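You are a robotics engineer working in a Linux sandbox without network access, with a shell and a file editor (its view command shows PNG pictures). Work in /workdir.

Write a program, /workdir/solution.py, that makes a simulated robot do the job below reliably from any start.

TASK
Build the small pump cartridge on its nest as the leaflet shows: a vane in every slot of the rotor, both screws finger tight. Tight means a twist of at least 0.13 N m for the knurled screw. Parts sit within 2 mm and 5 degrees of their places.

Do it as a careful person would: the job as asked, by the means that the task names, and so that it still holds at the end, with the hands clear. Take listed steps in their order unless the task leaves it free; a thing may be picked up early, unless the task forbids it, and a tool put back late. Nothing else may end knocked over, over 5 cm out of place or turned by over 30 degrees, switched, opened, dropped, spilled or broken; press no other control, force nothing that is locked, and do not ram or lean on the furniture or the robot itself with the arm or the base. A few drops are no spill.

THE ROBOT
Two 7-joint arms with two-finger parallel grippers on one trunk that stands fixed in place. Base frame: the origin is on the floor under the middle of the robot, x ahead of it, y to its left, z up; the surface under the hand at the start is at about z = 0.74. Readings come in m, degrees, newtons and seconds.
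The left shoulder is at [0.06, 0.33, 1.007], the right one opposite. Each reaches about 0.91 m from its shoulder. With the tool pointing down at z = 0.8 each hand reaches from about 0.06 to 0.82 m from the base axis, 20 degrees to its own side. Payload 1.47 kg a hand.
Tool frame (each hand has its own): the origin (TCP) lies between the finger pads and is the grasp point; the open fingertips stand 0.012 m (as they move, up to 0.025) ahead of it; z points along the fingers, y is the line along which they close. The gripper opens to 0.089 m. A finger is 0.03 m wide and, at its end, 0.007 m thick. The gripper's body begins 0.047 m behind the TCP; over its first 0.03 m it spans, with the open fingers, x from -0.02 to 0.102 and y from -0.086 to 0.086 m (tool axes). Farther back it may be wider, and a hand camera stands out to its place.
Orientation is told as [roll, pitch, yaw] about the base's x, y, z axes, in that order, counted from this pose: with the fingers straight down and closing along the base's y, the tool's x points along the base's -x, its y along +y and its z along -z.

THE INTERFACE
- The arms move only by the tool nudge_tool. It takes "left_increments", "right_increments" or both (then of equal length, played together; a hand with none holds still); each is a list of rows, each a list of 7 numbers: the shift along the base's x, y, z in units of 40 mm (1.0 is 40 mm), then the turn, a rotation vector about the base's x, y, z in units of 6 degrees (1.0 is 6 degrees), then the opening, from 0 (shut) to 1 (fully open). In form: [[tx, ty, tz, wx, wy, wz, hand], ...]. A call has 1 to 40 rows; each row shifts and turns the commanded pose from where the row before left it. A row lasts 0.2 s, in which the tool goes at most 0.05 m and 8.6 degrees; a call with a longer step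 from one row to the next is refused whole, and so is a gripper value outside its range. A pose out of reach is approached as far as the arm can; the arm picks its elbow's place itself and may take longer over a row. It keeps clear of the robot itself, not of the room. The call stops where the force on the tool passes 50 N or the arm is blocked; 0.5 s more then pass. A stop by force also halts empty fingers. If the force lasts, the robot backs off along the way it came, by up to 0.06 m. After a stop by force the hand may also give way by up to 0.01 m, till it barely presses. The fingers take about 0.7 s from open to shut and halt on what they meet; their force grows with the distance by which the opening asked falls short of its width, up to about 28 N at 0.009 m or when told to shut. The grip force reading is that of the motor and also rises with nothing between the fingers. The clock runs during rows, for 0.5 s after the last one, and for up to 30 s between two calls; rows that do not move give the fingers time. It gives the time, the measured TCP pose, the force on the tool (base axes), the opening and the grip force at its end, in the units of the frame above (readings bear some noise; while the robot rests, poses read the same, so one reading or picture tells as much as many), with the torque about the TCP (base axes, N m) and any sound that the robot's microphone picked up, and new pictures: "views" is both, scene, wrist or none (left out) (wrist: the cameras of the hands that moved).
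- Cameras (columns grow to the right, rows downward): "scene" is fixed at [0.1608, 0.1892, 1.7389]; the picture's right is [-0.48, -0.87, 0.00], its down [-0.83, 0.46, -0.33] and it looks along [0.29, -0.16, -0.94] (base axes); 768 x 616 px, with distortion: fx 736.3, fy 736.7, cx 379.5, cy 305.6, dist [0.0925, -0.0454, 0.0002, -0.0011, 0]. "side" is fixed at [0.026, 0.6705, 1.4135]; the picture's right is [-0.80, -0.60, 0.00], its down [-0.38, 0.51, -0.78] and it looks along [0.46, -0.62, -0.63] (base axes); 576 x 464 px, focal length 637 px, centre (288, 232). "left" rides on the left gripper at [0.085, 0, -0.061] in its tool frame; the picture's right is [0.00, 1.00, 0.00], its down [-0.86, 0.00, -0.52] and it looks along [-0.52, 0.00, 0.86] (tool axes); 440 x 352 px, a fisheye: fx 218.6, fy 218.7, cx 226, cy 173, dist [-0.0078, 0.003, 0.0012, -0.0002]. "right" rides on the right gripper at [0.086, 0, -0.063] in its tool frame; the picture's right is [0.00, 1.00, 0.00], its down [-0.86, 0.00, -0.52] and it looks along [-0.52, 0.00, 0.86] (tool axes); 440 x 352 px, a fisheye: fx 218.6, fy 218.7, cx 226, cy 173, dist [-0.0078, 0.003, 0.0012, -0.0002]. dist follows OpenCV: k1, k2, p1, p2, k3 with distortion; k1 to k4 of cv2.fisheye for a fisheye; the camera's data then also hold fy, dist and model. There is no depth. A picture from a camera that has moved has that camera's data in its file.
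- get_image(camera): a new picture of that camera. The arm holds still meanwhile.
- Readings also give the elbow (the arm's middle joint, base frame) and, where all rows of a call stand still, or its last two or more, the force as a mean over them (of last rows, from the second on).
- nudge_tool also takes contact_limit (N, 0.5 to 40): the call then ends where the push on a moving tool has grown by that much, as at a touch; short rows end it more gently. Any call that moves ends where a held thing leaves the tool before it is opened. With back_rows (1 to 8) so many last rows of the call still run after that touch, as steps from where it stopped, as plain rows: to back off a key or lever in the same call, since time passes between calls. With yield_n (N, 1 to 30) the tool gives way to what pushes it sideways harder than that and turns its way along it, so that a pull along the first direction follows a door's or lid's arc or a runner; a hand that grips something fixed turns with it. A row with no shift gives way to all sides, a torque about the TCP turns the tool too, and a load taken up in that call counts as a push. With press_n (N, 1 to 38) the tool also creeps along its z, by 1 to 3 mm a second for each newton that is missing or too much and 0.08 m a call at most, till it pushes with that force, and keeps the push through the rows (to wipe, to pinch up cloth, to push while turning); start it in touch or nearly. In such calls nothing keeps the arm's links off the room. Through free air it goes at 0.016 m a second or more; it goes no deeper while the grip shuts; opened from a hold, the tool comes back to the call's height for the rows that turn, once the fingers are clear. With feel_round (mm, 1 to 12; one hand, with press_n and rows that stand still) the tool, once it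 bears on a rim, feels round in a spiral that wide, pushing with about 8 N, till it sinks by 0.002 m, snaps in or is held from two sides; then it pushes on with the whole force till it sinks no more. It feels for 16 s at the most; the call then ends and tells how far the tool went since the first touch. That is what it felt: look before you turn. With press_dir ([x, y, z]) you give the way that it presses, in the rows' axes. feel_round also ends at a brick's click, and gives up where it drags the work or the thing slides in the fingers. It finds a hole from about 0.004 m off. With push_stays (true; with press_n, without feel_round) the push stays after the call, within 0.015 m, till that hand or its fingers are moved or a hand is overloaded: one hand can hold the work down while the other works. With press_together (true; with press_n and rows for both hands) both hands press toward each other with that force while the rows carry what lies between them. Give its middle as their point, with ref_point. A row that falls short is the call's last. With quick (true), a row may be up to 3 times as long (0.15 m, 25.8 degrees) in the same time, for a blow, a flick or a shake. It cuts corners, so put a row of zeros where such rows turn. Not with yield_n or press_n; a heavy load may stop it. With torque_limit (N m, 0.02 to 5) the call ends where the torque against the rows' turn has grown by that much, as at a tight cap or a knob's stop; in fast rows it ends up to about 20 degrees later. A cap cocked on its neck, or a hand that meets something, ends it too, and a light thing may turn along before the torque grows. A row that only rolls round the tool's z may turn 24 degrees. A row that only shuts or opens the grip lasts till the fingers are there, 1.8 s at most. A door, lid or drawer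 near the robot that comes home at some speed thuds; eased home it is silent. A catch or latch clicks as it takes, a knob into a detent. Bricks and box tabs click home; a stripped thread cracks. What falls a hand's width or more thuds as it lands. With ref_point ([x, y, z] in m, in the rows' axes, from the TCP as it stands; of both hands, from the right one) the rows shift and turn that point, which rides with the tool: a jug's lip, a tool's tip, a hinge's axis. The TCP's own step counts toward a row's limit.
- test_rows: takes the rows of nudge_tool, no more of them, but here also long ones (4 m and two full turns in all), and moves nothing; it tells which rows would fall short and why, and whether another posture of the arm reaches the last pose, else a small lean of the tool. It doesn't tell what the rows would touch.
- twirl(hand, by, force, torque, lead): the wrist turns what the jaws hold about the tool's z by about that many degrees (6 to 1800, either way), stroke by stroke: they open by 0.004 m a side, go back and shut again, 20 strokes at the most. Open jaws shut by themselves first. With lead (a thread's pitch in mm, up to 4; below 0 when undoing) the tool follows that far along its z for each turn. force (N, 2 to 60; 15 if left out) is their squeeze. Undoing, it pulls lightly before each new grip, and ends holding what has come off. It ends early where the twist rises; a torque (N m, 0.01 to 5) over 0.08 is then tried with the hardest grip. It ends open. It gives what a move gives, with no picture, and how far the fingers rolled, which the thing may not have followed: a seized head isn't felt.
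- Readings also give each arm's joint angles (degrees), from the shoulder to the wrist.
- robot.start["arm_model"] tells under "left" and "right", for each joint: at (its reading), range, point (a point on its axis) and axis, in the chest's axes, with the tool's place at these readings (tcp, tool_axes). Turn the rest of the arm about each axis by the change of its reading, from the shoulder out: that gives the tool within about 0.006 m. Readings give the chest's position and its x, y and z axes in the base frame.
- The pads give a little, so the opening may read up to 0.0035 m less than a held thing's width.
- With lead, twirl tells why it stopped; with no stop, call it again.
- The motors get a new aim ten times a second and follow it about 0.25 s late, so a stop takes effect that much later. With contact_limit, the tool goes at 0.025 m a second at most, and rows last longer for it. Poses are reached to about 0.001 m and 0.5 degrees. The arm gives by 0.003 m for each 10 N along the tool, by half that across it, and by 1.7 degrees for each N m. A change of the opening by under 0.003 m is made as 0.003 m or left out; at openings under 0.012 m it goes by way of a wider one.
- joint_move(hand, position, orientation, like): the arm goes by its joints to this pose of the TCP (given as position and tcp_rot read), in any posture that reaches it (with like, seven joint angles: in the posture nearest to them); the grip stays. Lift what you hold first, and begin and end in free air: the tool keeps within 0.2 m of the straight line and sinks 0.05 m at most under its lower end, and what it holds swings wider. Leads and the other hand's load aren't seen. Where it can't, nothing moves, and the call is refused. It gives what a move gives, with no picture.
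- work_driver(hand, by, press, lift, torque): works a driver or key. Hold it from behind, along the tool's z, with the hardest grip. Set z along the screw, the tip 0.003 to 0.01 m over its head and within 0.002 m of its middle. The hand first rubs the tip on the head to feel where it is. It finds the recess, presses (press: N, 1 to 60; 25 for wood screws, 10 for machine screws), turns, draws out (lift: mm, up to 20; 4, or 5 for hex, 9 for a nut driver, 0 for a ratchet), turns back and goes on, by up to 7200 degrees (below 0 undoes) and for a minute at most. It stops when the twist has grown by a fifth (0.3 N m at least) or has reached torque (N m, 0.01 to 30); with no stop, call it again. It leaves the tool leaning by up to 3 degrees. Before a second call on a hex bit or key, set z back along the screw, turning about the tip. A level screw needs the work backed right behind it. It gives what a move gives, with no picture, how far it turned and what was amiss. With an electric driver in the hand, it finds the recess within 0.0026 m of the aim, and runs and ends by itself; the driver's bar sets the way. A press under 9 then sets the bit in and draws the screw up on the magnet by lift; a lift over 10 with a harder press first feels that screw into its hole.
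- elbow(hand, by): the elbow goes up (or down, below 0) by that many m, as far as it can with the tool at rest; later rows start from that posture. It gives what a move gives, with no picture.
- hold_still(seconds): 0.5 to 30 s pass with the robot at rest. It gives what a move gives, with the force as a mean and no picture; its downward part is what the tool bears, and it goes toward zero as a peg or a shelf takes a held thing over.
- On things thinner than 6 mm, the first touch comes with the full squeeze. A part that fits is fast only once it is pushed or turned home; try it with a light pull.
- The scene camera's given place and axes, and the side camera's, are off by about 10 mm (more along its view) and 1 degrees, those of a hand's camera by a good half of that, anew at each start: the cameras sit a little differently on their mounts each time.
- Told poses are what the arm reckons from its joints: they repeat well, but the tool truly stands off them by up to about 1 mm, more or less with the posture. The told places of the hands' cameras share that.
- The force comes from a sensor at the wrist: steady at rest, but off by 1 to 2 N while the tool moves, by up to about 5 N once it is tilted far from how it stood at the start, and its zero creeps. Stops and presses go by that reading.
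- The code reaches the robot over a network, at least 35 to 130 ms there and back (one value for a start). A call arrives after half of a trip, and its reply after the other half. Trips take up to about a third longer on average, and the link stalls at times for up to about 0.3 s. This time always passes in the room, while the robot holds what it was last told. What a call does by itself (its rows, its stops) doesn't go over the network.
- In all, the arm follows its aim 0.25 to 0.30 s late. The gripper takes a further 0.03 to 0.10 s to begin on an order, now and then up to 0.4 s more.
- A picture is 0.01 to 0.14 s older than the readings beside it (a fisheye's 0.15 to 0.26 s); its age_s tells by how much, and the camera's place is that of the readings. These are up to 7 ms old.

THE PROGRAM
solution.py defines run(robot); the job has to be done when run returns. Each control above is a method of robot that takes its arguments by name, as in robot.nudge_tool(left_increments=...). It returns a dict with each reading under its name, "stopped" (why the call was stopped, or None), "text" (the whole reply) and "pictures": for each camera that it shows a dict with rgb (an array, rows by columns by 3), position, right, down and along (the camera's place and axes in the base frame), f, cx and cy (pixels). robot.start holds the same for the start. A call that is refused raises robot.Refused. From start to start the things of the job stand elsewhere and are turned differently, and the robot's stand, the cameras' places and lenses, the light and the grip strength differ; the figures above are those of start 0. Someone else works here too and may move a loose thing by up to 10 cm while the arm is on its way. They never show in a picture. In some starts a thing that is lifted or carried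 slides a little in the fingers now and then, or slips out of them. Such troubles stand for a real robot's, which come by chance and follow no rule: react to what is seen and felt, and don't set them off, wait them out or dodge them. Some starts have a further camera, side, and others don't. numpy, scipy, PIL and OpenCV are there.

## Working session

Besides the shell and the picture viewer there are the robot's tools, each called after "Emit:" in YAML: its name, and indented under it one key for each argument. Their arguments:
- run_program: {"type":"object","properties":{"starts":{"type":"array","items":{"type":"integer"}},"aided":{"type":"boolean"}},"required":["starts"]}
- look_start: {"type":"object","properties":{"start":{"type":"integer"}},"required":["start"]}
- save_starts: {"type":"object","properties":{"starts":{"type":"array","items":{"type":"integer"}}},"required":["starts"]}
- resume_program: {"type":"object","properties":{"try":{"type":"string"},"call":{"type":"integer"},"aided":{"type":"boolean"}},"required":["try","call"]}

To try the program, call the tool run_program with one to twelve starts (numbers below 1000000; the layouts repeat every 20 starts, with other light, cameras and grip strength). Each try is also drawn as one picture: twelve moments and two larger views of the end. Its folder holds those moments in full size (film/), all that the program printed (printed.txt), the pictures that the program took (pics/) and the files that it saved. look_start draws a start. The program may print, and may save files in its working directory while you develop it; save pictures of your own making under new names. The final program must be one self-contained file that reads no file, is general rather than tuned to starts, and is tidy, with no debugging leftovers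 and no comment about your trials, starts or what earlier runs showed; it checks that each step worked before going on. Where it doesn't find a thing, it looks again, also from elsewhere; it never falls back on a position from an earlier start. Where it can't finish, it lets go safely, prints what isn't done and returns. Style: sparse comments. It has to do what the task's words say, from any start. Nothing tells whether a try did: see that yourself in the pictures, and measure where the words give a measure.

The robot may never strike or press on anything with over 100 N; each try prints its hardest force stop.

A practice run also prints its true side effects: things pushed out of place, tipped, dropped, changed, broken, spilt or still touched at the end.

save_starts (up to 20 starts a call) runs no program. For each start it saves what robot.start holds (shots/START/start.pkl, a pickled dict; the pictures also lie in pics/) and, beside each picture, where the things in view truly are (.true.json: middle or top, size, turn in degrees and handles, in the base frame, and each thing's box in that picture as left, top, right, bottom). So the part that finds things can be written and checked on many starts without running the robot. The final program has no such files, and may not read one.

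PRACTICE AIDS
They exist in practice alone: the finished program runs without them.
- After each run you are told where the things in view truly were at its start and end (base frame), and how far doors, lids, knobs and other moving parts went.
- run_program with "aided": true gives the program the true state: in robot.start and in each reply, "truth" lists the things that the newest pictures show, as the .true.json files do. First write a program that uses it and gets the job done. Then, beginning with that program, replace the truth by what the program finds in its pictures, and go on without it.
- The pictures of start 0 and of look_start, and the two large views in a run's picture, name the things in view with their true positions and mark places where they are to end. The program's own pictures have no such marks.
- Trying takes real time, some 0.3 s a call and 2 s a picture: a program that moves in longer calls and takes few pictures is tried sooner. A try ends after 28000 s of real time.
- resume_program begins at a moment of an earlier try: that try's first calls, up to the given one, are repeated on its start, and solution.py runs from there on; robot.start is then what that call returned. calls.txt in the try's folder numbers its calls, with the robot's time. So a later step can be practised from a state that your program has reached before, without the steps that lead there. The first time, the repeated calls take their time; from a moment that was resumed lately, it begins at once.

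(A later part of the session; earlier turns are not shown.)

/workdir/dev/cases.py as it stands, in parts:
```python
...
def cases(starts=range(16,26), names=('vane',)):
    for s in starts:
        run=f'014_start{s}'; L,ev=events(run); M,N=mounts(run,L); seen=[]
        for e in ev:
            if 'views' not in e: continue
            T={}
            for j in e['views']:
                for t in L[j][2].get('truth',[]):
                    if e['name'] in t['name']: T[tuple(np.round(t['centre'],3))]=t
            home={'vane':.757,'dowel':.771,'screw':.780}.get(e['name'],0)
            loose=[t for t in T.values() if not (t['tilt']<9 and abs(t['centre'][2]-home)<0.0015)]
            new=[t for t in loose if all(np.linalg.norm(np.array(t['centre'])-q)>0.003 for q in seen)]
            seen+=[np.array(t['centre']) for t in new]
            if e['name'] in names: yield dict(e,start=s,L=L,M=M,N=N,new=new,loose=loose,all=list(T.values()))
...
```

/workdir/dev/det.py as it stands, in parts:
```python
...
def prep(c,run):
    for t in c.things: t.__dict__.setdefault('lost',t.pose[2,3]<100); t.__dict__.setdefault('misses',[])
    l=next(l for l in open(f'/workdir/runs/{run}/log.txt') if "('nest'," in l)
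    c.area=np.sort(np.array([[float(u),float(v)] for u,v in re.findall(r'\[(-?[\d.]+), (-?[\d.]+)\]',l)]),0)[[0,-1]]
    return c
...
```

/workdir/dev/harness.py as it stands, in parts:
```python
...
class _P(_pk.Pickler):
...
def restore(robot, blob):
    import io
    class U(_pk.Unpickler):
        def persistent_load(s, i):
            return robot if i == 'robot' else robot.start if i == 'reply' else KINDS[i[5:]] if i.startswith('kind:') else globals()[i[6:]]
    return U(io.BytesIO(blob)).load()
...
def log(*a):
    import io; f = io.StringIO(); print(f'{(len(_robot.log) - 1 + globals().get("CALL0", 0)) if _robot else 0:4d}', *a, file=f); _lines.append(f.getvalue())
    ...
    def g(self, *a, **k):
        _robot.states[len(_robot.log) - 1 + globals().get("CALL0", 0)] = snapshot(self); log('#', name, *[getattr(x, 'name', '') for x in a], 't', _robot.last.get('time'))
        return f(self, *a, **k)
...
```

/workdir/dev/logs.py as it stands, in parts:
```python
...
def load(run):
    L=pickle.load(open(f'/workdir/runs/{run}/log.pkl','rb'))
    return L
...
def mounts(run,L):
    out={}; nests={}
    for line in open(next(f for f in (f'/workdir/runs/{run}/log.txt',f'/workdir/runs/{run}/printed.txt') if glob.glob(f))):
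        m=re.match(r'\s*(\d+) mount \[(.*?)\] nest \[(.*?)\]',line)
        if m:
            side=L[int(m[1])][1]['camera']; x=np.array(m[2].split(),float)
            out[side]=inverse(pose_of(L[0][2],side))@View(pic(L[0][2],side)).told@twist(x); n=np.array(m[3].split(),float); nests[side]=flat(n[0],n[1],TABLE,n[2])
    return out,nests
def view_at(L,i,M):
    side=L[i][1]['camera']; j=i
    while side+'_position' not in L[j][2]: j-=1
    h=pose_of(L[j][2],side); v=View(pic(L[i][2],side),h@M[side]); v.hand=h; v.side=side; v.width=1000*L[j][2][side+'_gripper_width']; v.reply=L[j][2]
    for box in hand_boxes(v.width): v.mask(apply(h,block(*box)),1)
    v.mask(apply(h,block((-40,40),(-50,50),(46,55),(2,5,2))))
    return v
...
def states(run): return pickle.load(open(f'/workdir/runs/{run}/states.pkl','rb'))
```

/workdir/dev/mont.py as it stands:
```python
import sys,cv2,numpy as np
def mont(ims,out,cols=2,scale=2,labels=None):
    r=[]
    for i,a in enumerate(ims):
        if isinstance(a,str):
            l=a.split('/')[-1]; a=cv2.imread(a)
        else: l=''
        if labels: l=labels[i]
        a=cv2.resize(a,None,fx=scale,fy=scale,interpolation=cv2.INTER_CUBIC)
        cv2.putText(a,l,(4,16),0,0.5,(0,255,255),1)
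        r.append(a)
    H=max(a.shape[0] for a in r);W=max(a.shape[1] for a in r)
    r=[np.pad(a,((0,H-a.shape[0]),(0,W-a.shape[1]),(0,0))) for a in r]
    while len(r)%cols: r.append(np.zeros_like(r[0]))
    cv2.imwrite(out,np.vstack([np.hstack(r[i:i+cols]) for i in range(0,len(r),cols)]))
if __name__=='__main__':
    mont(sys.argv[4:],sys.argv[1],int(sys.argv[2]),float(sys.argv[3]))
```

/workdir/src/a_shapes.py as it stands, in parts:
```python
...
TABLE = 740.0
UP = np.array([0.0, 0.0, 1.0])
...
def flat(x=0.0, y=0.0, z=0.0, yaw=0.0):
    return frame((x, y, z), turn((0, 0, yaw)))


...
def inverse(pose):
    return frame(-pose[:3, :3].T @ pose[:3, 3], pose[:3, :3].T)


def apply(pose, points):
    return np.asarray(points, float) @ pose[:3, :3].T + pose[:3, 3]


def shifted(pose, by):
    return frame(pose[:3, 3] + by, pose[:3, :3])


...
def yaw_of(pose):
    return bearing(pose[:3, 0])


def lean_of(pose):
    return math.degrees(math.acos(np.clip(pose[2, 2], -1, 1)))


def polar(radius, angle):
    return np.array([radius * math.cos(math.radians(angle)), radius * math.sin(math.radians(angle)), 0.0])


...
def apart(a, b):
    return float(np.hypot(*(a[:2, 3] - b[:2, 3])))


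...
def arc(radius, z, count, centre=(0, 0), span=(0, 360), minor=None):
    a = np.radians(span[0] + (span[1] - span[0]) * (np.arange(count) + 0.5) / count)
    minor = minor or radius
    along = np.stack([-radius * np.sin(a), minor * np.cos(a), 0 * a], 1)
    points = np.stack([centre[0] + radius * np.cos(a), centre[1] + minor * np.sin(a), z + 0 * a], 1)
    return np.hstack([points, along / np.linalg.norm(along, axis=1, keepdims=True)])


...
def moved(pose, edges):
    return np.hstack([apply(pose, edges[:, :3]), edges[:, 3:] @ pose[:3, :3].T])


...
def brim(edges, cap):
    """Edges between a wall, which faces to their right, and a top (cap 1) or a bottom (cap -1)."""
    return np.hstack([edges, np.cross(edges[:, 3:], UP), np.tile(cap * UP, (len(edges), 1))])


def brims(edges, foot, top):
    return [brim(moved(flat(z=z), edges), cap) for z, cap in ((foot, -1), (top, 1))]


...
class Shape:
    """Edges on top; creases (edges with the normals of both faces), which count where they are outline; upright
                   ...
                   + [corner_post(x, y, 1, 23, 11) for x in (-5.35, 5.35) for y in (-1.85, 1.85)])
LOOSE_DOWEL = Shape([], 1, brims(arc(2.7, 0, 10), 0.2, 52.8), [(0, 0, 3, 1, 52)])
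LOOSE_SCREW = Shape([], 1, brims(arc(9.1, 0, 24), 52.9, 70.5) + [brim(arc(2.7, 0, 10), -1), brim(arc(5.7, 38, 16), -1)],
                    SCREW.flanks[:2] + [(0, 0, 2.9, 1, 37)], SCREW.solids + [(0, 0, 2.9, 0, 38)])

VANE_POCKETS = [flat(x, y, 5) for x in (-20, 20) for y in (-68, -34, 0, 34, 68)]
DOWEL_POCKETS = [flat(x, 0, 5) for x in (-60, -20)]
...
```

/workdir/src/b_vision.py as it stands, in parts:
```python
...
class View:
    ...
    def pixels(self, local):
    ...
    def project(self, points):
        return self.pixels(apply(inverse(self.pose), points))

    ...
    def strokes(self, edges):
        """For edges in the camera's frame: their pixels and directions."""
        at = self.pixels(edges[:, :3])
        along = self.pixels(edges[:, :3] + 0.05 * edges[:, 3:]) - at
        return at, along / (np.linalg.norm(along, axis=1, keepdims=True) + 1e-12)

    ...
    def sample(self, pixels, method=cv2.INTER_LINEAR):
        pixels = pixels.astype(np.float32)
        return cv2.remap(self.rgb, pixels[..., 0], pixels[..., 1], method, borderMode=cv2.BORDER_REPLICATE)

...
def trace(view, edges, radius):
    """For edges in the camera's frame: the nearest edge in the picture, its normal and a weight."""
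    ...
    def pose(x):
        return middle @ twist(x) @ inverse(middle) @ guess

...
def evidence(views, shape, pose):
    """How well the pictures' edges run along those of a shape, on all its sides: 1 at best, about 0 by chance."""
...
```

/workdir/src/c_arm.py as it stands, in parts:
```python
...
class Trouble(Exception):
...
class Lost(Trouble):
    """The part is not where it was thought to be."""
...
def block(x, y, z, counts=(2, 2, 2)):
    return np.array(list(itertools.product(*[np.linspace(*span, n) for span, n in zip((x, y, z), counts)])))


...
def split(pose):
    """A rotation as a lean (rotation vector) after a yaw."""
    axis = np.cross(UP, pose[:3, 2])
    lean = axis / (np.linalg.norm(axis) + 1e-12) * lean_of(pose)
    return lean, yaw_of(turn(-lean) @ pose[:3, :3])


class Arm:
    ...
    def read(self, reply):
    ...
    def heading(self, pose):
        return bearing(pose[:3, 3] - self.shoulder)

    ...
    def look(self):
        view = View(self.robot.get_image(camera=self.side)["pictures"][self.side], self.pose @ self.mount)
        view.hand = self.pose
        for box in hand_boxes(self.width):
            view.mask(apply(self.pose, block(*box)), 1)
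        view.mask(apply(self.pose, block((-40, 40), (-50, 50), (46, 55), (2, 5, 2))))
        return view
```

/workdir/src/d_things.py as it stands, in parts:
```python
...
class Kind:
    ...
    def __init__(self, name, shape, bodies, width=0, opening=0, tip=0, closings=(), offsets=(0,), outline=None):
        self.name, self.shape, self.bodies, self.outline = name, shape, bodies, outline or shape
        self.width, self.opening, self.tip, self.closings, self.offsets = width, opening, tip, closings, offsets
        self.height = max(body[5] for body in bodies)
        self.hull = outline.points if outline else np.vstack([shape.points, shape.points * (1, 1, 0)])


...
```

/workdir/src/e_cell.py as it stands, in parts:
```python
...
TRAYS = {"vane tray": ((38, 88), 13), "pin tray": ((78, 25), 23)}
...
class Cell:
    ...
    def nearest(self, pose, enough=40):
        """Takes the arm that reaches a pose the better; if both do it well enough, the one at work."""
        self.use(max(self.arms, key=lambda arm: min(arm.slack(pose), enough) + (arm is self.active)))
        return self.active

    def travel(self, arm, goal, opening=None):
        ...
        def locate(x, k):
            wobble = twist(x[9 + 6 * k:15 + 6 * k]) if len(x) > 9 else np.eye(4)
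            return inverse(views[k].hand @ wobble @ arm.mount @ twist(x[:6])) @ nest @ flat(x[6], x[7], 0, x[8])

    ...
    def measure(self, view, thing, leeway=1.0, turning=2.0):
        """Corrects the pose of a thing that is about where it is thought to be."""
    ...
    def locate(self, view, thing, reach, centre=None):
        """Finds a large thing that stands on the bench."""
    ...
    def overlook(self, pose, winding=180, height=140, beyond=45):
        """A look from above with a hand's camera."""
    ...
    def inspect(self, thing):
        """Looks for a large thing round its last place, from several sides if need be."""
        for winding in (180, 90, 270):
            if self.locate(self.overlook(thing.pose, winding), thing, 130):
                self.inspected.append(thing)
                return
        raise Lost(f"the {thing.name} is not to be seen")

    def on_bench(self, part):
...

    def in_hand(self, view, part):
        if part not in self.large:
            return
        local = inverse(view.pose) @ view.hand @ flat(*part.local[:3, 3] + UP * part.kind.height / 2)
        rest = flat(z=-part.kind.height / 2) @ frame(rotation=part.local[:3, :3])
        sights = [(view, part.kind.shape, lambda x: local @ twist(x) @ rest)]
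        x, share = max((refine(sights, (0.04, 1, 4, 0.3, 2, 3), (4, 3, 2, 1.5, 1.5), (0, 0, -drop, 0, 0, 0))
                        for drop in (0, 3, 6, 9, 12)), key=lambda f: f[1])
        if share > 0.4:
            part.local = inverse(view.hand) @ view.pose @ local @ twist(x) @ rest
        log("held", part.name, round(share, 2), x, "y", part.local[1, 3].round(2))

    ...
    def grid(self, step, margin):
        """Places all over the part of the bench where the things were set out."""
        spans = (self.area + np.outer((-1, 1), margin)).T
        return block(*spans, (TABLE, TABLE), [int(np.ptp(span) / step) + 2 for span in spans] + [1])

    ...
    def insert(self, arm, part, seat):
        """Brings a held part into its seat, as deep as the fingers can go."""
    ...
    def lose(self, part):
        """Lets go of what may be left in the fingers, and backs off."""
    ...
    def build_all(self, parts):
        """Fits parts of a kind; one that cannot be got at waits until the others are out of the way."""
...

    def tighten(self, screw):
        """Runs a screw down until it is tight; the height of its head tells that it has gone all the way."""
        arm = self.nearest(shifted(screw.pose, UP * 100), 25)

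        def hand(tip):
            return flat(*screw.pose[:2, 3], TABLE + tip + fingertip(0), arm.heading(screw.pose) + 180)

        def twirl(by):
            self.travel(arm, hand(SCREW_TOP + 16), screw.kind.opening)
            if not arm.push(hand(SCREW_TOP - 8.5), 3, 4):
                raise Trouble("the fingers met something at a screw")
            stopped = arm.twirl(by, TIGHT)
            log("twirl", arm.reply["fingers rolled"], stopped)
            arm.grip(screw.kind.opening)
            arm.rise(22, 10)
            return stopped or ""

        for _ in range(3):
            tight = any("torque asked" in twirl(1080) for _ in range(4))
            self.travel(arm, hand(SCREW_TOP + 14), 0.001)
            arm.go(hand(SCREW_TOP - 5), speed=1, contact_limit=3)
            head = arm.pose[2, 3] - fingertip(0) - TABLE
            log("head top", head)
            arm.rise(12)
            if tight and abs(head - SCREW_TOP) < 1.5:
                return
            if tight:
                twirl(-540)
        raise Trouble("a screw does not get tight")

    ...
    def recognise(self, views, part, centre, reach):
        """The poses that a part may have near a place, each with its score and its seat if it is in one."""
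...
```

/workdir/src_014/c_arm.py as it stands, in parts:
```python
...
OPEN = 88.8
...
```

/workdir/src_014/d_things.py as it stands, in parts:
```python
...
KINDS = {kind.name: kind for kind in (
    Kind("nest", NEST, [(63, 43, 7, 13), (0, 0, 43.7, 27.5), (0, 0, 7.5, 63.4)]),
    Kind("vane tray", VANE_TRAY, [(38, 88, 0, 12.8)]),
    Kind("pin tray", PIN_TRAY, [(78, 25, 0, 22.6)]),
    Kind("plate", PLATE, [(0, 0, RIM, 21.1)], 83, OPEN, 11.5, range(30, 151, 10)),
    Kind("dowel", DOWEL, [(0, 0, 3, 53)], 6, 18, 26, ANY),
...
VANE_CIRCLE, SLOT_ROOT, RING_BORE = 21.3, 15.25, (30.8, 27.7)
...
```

View /workdir/v/a.png

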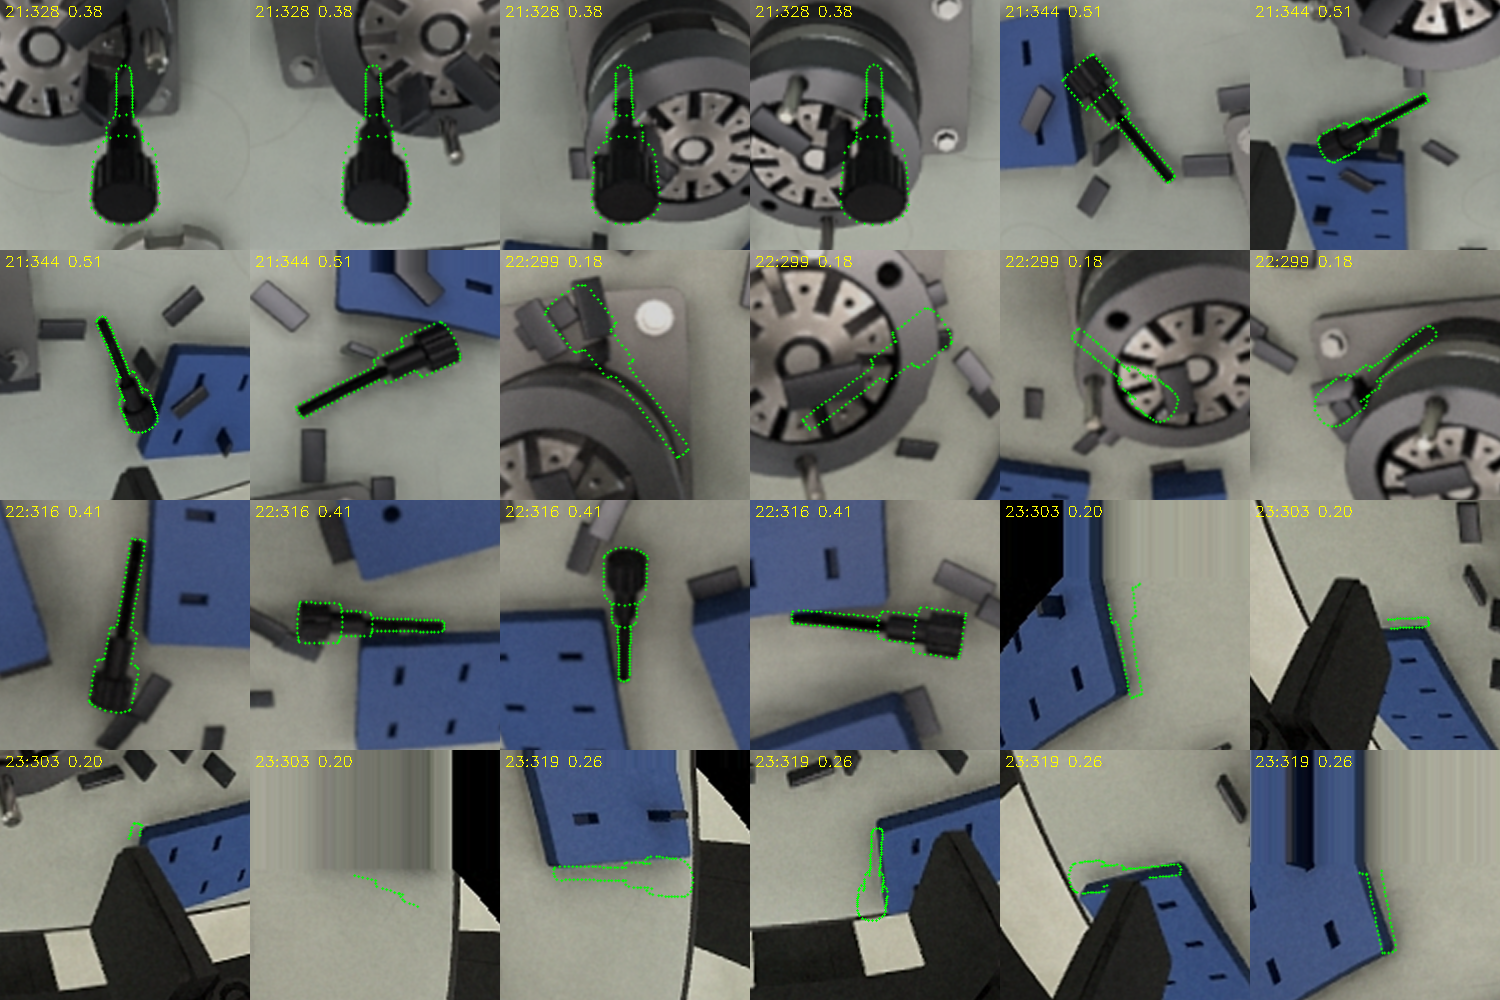

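```bash
cd /workdir/dev; cat > /tmp/q.py <<'P'
import sys; sys.path.insert(0,'/workdir/dev')
from det import *
out=[]
for e in cases(list(map(int,sys.argv[2:])),sys.argv[1].split(',')):
    c=prep(restore(states(e['run'])[e['call']]),e['run']); part=c.things[e['index']]; kind=part.kind; part.lost=True
    if c.cover not in c.fitted and c.cover.parent is not None and part is not c.cover: c.cover.lost=True
    views=[view_at(e['L'],j,e['M']) for j in e['views']]
    found=c.recognise(views,part,flat(*e['at']),125)
    out.append((e['start'],e['call'],e['name'],e['views'],found[:6] and [(s,p,bool(t)) for s,p,t in found[:12]],c.posts()))
pickle.dump(out,open(f'/tmp/fits{sys.argv[2]}.pkl','wb'))
P
(python3 /tmp/q.py dowel,screw 16 17 18 19 &  python3 /tmp/q.py dowel,screw 20 21 22 24 25; wait) 2>&1 | tail
cat > /tmp/q2.py <<'P'
import sys; sys.path.insert(0,'/workdir/dev')
from det import *
for f in (16,20):
  for s,call,name,vs,found,posts in pickle.load(open(f'/tmp/fits{f}.pkl','rb')):
    if not found or found[0][0]<0.3: continue
    run=f'014_start{s}'; L=load(run); M,N=mounts(run,L); views=[view_at(L,j,M) for j in vs]
    for v in views: v.posts=posts
    shape=KINDS[name].outline; pose=found[0][1]
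    Z=[];A=[];S=[];W=[];D=[]
    for view in views:
        local = inverse(view.pose) @ pose
        edges = view.edges(shape, local)
        at, along = view.strokes(moved(local, edges))
        field = view.field[tuple(np.round(at).astype(int).T[::-1])]
        A+=list(field[:, 0] * (along[:, 1] ** 2 - along[:, 0] ** 2) - 2 * field[:, 1] * along.prod(1))
        Z+=list(edges[:,2]); S+=list(np.abs(edges[:,5])>0.5)
        t,n,w=trace(view,moved(local,edges),1.5); W+=list(w); 
        mid=view.pixels(apply(local,edges[:,:3]*(0,0,1))); out=np.sign(((at-mid)*n).sum(1))
        D+=list(((t-at)*n).sum(1)*out)
    Z,A,S,W,D=map(np.array,(Z,A,S,W,D))
    groups={'tip':~S&(Z<1),'c38':~S&(abs(Z-38)<1),'c53':~S&(abs(Z-53)<1),'top':~S&(Z>70),'shank':S&(Z<38),'collar':S&(Z>38)&(Z<53),'head':S&(Z>53)}
    print(s,call,name,round(found[0][0],2),'lean',round(lean_of(pose)),'ev',round(evidence(views,shape,pose),2),' '.join(f'{k} n{g.sum()} a{A[g].mean():.2f} d{np.median(D[g]):.1f}|' for k,g in groups.items() if g.any()))
P
python3 /tmp/q2.py
```

```text
16 88 dowel 0.46 lean 90 ev 0.3 tip n20 a0.21 d-0.3| c53 n18 a0.13 d-0.5| shank n144 a0.57 d-0.2| collar n56 a0.55 d-0.4|
16 104 dowel 0.48 lean 90 ev 0.37 tip n21 a0.39 d-0.4| c53 n19 a0.25 d-0.3| shank n144 a0.61 d-0.2| collar n56 a0.58 d-0.3|
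16 120 screw 0.45 lean 83 ev 0.44 tip n20 a0.77 d-0.4| c38 n24 a-0.20 d-0.4| c53 n32 a-0.25 d0.2| top n48 a0.92 d-0.6| shank n144 a0.76 d-0.4| collar n46 a0.66 d-0.9| head n56 a0.78 d-0.7|
16 136 screw 0.45 lean 83 ev 0.43 tip n20 a0.70 d-0.4| c38 n24 a-0.15 d-0.2| c53 n33 a-0.27 d0.0| top n48 a0.90 d-0.5| shank n142 a0.78 d-0.5| collar n46 a0.66 d-0.9| head n56 a0.74 d-0.5|
17 326 screw 0.36 lean 83 ev 0.3 tip n19 a0.24 d0.6| c38 n29 a-0.35 d0.3| c53 n44 a-0.29 d-0.2| top n47 a0.74 d-0.0| shank n142 a0.92 d-0.1| collar n44 a0.58 d-0.5| head n56 a0.61 d-0.5|
18 322 screw 0.62 lean 83 ev 0.58 tip n20 a0.68 d-1.2| c38 n23 a-0.04 d-0.1| c53 n22 a0.08 d0.2| top n35 a0.96 d-0.2| shank n144 a0.97 d-0.2| collar n43 a0.85 d-0.6| head n42 a0.90 d-0.6|
19 338 screw 0.33 lean 116 ev 0.32 tip n20 a0.07 d0.1| c38 n18 a-0.05 d0.3| c53 n26 a0.16 d-0.6| top n48 a0.63 d0.3| shank n144 a0.83 d-0.3| collar n48 a0.58 d-1.0| head n56 a0.73 d-0.9|
20 67 dowel 0.32 lean 59 ev 0.24 tip n20 a0.11 d-0.1| c53 n16 a0.17 d0.1| shank n144 a0.51 d-0.3| collar n56 a0.30 d-0.0|
20 83 dowel 0.38 lean 91 ev 0.26 tip n7 a0.05 d0.6| c53 n15 a-0.05 d0.0| shank n79 a0.69 d-0.0| collar n42 a0.71 d0.1|
21 328 screw 0.38 lean 0 ev 0.35 c38 n32 a-0.19 d0.4| c53 n44 a-0.08 d-0.1| top n52 a0.88 d-0.8| shank n40 a0.61 d0.4| collar n24 a0.53 d-0.9| head n56 a0.77 d-0.8|
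21 344 screw 0.51 lean 83 ev 0.4 tip n20 a0.86 d-0.4| c38 n24 a-0.16 d-0.0| c53 n34 a-0.10 d-0.0| top n47 a0.64 d-0.2| shank n144 a0.94 d-0.4| collar n48 a0.78 d-0.4| head n56 a0.46 d0.0|
22 316 screw 0.41 lean 83 ev 0.32 tip n20 a0.62 d-0.3| c38 n29 a-0.30 d0.4| c53 n42 a-0.28 d0.2| top n49 a0.70 d-0.1| shank n141 a0.88 d-0.4| collar n44 a0.74 d-0.6| head n56 a0.64 d-0.3|
24 306 screw 0.34 lean 83 ev 0.23 tip n20 a0.83 d-0.5| c38 n30 a-0.36 d0.3| c53 n43 a-0.36 d0.1| top n40 a0.57 d-0.2| shank n142 a0.91 d-0.6| collar n46 a0.74 d-0.5| head n50 a0.45 d0.0|
24 322 screw 0.37 lean 83 ev 0.3 tip n20 a0.77 d-0.3| c38 n26 a-0.37 d0.4| c53 n37 a-0.13 d0.1| top n43 a0.48 d-0.3| shank n144 a0.91 d-0.7| collar n46 a0.73 d-1.0| head n55 a0.58 d-0.5|
25 338 screw 0.52 lean 83 ev 0.38 tip n16 a0.93 d-0.3| c38 n32 a-0.28 d0.0| c53 n47 a-0.25 d0.2| top n49 a0.84 d-0.2| shank n135 a0.98 d-0.2| collar n40 a0.85 d-0.7| head n56 a0.84 d-0.6|
25 355 screw 0.53 lean 83 ev 0.39 tip n19 a0.80 d-0.0| c38 n30 a-0.37 d0.2| c53 n42 a-0.26 d0.2| top n49 a0.84 d-0.1| shank n142 a0.98 d-0.4| collar n46 a0.82 d-0.5| head n56 a0.80 d-0.6|
```

```bash
cd /workdir; python3 - <<'P'
s=open('src/a_shapes.py').read()
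a=s.index('LOOSE_SCREW ='); b=s.index('VANE_POCKETS')
s=s[:a]+'''LOOSE_SCREW = Shape([], 1, [brim(arc(8.8, 70.4, 24), 1), brim(arc(2.6, 0.2, 10), -1)],
                    [(0, 0, 8.8, 54, 69), (0, 0, 5.3, 39, 52), (0, 0, 2.7, 1, 37)],
                    [(0, 0, 8.7, 53, 70), (0, 0, 5.2, 38, 53), (0, 0, 2.6, 0, 38)])

'''+s[b:]
open('src/a_shapes.py','w').write(s)
P
cd dev; (python3 det.py dowel,screw 16 17 18 19 > /tmp/o1 &  python3 det.py dowel,screw 20 21 22 23 24 25 > /tmp/o2; wait); cat /tmp/o1 /tmp/o2
python3 - <<'P'
import pickle
from mont import mont
I,Lb=pickle.load(open(f'/tmp/ims16.pkl','rb')); J,Lc=pickle.load(open(f'/tmp/ims20.pkl','rb'))
mont(I[:8]+J[:8],'/workdir/v/a.png',4,1.3,Lb[:8]+Lc[:8])
P
```

```text
16 88 dowel [(3, 90)] | 0.46 d 0.8 lean 90 z 2.7 | FP 0.37 d 60.2 lean 90 z 2.7  7s
16 104 dowel [(3, 90)] | 0.48 d 0.8 lean 90 z 2.7 | FP 0.29 d 55.0 lean 90 z 2.7  6s
16 120 screw [] | None | FP None ['0.12 d 99.0 lean 0 z 75.2[524.  74.]'] 7s
16 136 screw [] | None | FP None ['0.14 d 99.0 lean 0 z 75.2[524.  74.]'] 8s
17 310 screw [] | None | FP None ['0.19 d 99.0 lean 96 z 78.3[561.  80.]'] 6s
17 326 screw [] | None | FP None ['0.48 d 99.0 lean 83 z 6.7[550. -18.]'] 7s
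18 322 screw [] | None | FP None ['0.73 d 99.0 lean 83 z 6.7[ 608. -158.]'] 8s
18 338 screw [] | None | FP None ['0.24 d 99.0 lean 83 z 70.7[549.   7.]'] 6s
19 322 screw [] | None | FP None ['0.23 d 99.0 lean 83 z 6.7[551. -35.]'] 7s
19 338 screw [] | None | FP None ['0.19 d 99.0 lean 83 z 19.5[ 512. -203.]'] 6s
20 67 dowel [(11, 72)] | None | FP 0.32 d 9.4 lean 59 z 17.2  7s
20 83 dowel [(9, 104)] | None | FP 0.38 d 110.5 lean 91 z 12.2  6s
20 99 screw [] | None | FP None ['0.24 d 99.0 lean 83 z 14.7[545.  14.]'] 6s
20 115 screw [] | None | FP None ['0.22 d 99.0 lean 83 z 19.5[378. -48.]'] 8s
21 328 screw [] | None | FP None ['0.83 d 99.0 lean 0 z 75.2[475.  24.]'] 6s
21 344 screw [] | None | FP None ['0.80 d 99.0 lean 0 z 75.2[474.  24.]'] 7s
22 299 screw [] | None | FP None ['0.28 d 99.0 lean 83 z 14.7[570.  70.]'] 5s
22 316 screw [] | None | FP None ['0.74 d 99.0 lean 83 z 6.7[555. -48.]'] 6s
23 303 screw [] | None | FP None ['0.32 d 99.0 lean 86 z 4.3[488.  10.]'] 6s
23 319 screw [] | None | FP None ['0.31 d 99.0 lean 83 z 6.7[407.  -6.]'] 6s
24 306 screw [] | None | FP None ['0.68 d 99.0 lean 83 z 6.7[656. -43.]'] 7s
24 322 screw [] | None | FP None ['0.70 d 99.0 lean 83 z 6.7[657. -43.]'] 7s
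25 338 screw [] | None | FP None ['0.89 d 99.0 lean 83 z 6.7[ 647. -170.]'] 7s
25 355 screw [] | None | FP None ['0.85 d 99.0 lean 83 z 6.7[562. 123.]'] 6s
```

View /workdir/v/a.png

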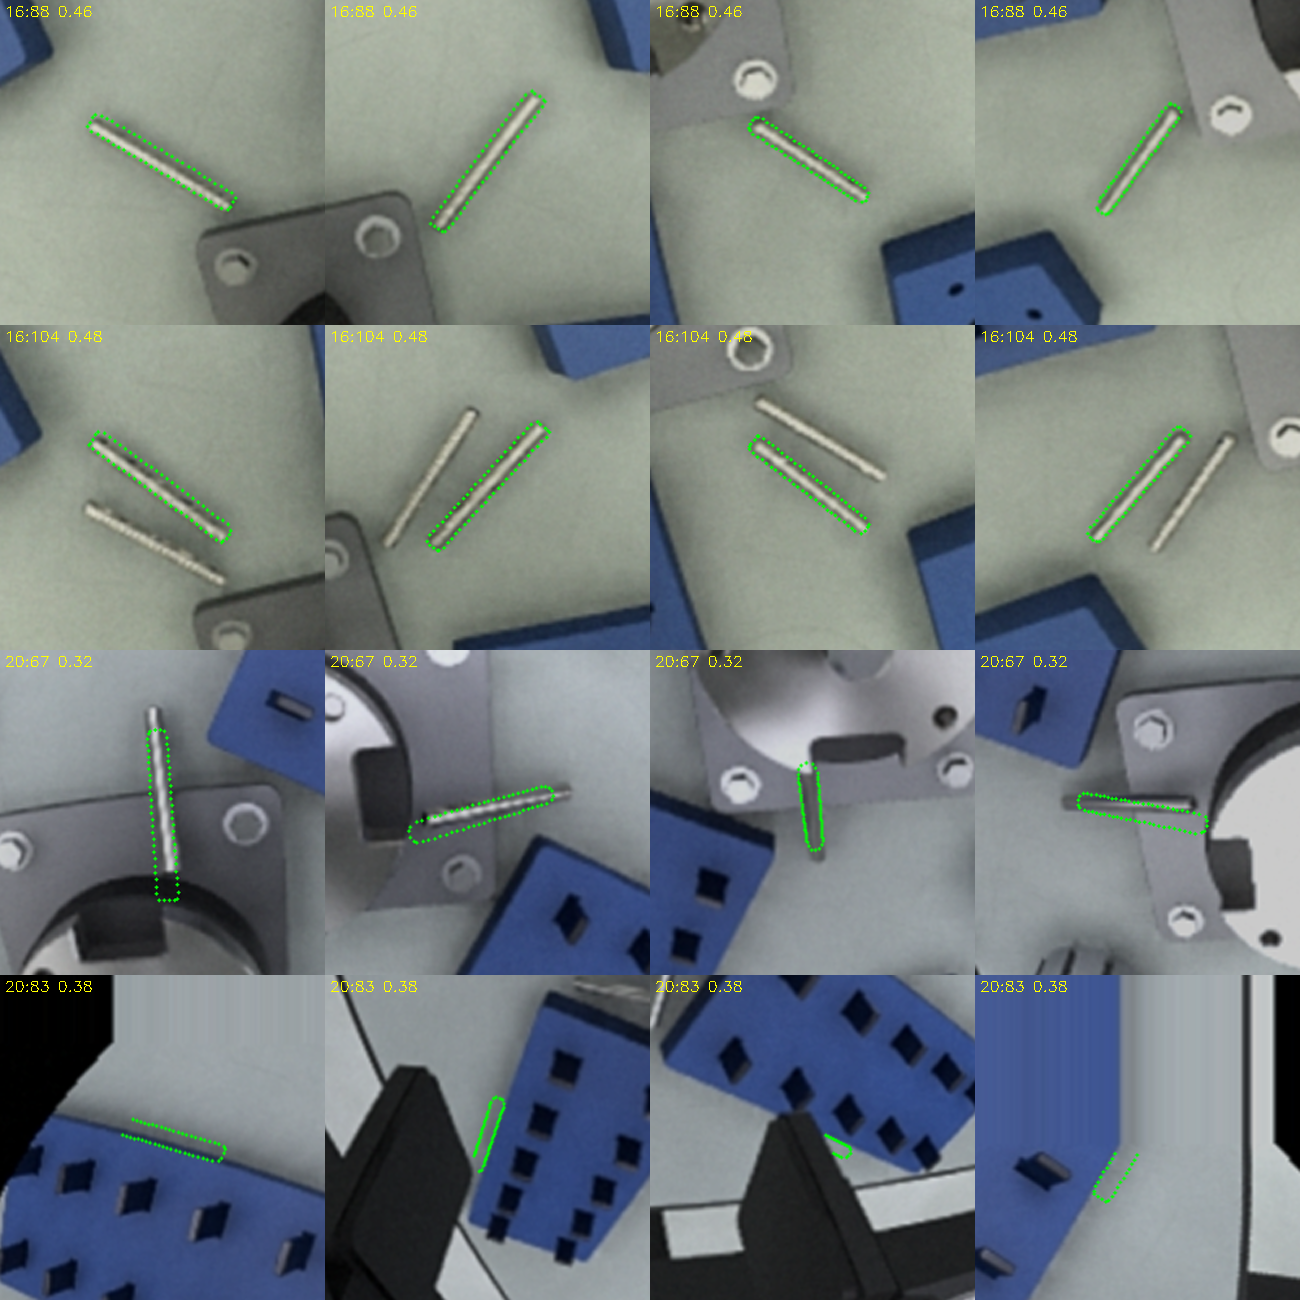

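```bash
cd /workdir; python3 - <<'P'
s=open('src/d_things.py').read()
s=s.replace('''        self.hull = outline.points if outline else np.vstack([shape.points, shape.points * (1, 1, 0)])
''','''        self.hull = np.vstack([shape.points, shape.points * (1, 1, 0)] if outline is None else [outline.points] + [
            arc(radius + 0.3, z, int(2.5 * radius))[:, :3] for _, _, radius, foot, top in outline.flanks
            for z in np.linspace(foot, top, int((top - foot) / 4) + 1)])
''')
open('src/d_things.py','w').write(s)
s=open('src/a_shapes.py').read()
s=s.replace("LOOSE_DOWEL = Shape([], 1, brims(arc(2.7, 0, 10), 0.2, 52.8), [(0, 0, 3, 1, 52)])","LOOSE_DOWEL = Shape([], 1, brims(arc(2.0, 0, 10), 0.4, 52.6), [(0, 0, 2.7, 1, 52)])")
open('src/a_shapes.py','w').write(s)
P
cd dev; (python3 det.py dowel,screw 16 19 > /tmp/o1 &  python3 det.py dowel,screw 20 24 > /tmp/o2; wait); cat /tmp/o1 /tmp/o2
```

```text
16 88 dowel [(3, 90)] | 0.47 d 1.8 lean 93 z 4.1 | FP 0.35 d 59.3 lean 90 z 3.0  6s
16 104 dowel [(3, 90)] | 0.50 d 0.9 lean 90 z 3.0 | FP 0.30 d 115.3 lean 90 z 12.8  6s
16 120 screw [] | None | FP None ['0.74 d 99.0 lean 83 z 47.0[557.  75.]'] 7s
16 136 screw [] | None | FP None ['0.72 d 99.0 lean 83 z 47.0[557.  75.]'] 7s
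19 322 screw [] | None | FP None ['0.20 d 99.0 lean 83 z 7.0[551. -33.]'] 6s
19 338 screw [] | None | FP None ['0.72 d 99.0 lean 116 z 23.4[ 586. -126.]'] 6s
20 67 dowel [(11, 72)] | None | FP 0.32 d 8.9 lean 62 z 16.6  6s
20 83 dowel [(9, 104)] | 0.44 d 2.5 lean 78 z 9.0 | FP 0.33 d 75.2 lean 90 z 12.0  6s
20 99 screw [] | None | FP None ['0.26 d 99.0 lean 83 z 29.6[ 578. -224.]'] 6s
20 115 screw [] | None | FP None ['0.26 d 99.0 lean 66 z 17.1[453.   2.]'] 7s
24 306 screw [] | None | FP None ['0.69 d 99.0 lean 83 z 7.0[656. -43.]'] 7s
24 322 screw [] | None | FP None ['0.71 d 99.0 lean 83 z 7.0[657. -43.]'] 7s
```

```bash
cd /workdir; python3 - <<'P'
s=open('src/e_cell.py').read()

# trays that are not where they were
s=s.replace('''        for winding in (180, 90, 270):
            if self.locate(self.overlook(thing.pose, winding), thing, 130):
                self.inspected.append(thing)
                return
        raise Lost(f"the {thing.name} is not to be seen")
''','''        places = [(thing.pose, winding) for winding in (180, 90, 270)]
        if thing.name in TRAYS:
            places += [(flat(*place), 180) for place in self.grid(200, (0, 60))]
        for place, winding in places:
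            if self.locate(self.overlook(place, winding), thing, 130, place[:2, 3]):
                self.inspected.append(thing)
                return
        raise (Stuck if thing.name in TRAYS else Lost)(f"the {thing.name} is not to be seen")
''')

s=s.replace('''    def in_hand(self, view, part):''','''    def filled_slots(self):
        """The rotor's slots that are not black inside, seen from right over its axis."""
        arm = self.nearest(shifted(self.rotor.pose, UP * 80), 25)
        spot = flat(*self.rotor.pose[:2, 3], TABLE + 125, arm.heading(self.rotor.pose) + 180)
        self.travel(arm, spot @ flat(*-arm.mount[:2, 3]), OPEN)
        view = arm.look()
        self.measure(view, self.rotor)

        def brightness(points):
            return np.median(view.sample(view.project(apply(self.rotor.pose, points))[None]).mean(2))

        inside, ring = block((18, 23), (-0.4, 0.4), (24, 24), (6, 2, 1)), brightness(arc(37, 24, 40)[:, :3])
        slots = [flat(*polar(VANE_CIRCLE, slot), slot) for slot in range(0, 360, 36)]
        log("slots", np.array([brightness(apply(flat(yaw=yaw_of(slot)), inside)) / ring for slot in slots]), [int(any(apart(slot, v.local) < 6 for v in self.vanes if v in self.fitted)) for slot in slots], round(float(ring)))
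        return [slot for slot in slots if brightness(apply(flat(yaw=yaw_of(slot)), inside)) > 0.21 * ring]

    def in_hand(self, view, part):''')

s=s.replace('''    def tighten(self, screw):''','''    def fit_vanes(self):
        for _ in range(3):
            self.build_all(self.vanes)
            filled = self.filled_slots()
            missing = [vane for vane in self.vanes
                       if all(apart(vane.local, slot) > 6 for slot in filled) and not self.stands_in(vane.local)]
            if not missing:
                return
            for vane in missing:
                self.lose(vane)
        raise Trouble("a slot of the rotor stays empty")

    def tighten(self, screw):''')
open('src/e_cell.py','w').write(s)
P
grep -n "stands_in" src/*.py; sed -n '/def tamp/,/def verify/p' src/e_cell.py | head -5; grep -h "stuck" runs/01[1-5]*/log.txt | head
```

```text
src/e_cell.py:582:                       if all(apart(vane.local, slot) > 6 for slot in filled) and not self.stands_in(vane.local)]
    def tamp(self, arm):
        """Presses on the rotor with the fingers shut, and tells whether all under them is flush with it."""
        arm.grip(0)
        arm.lower(arm.pose[2, 3] - lowest_finger(arm.pose, 0) + TABLE + RING_TOP - 2, 1.5, 10)
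        return lowest_finger(arm.pose, 0) < TABLE + RING_TOP + 2
 189 stuck 53.199999999999996
```

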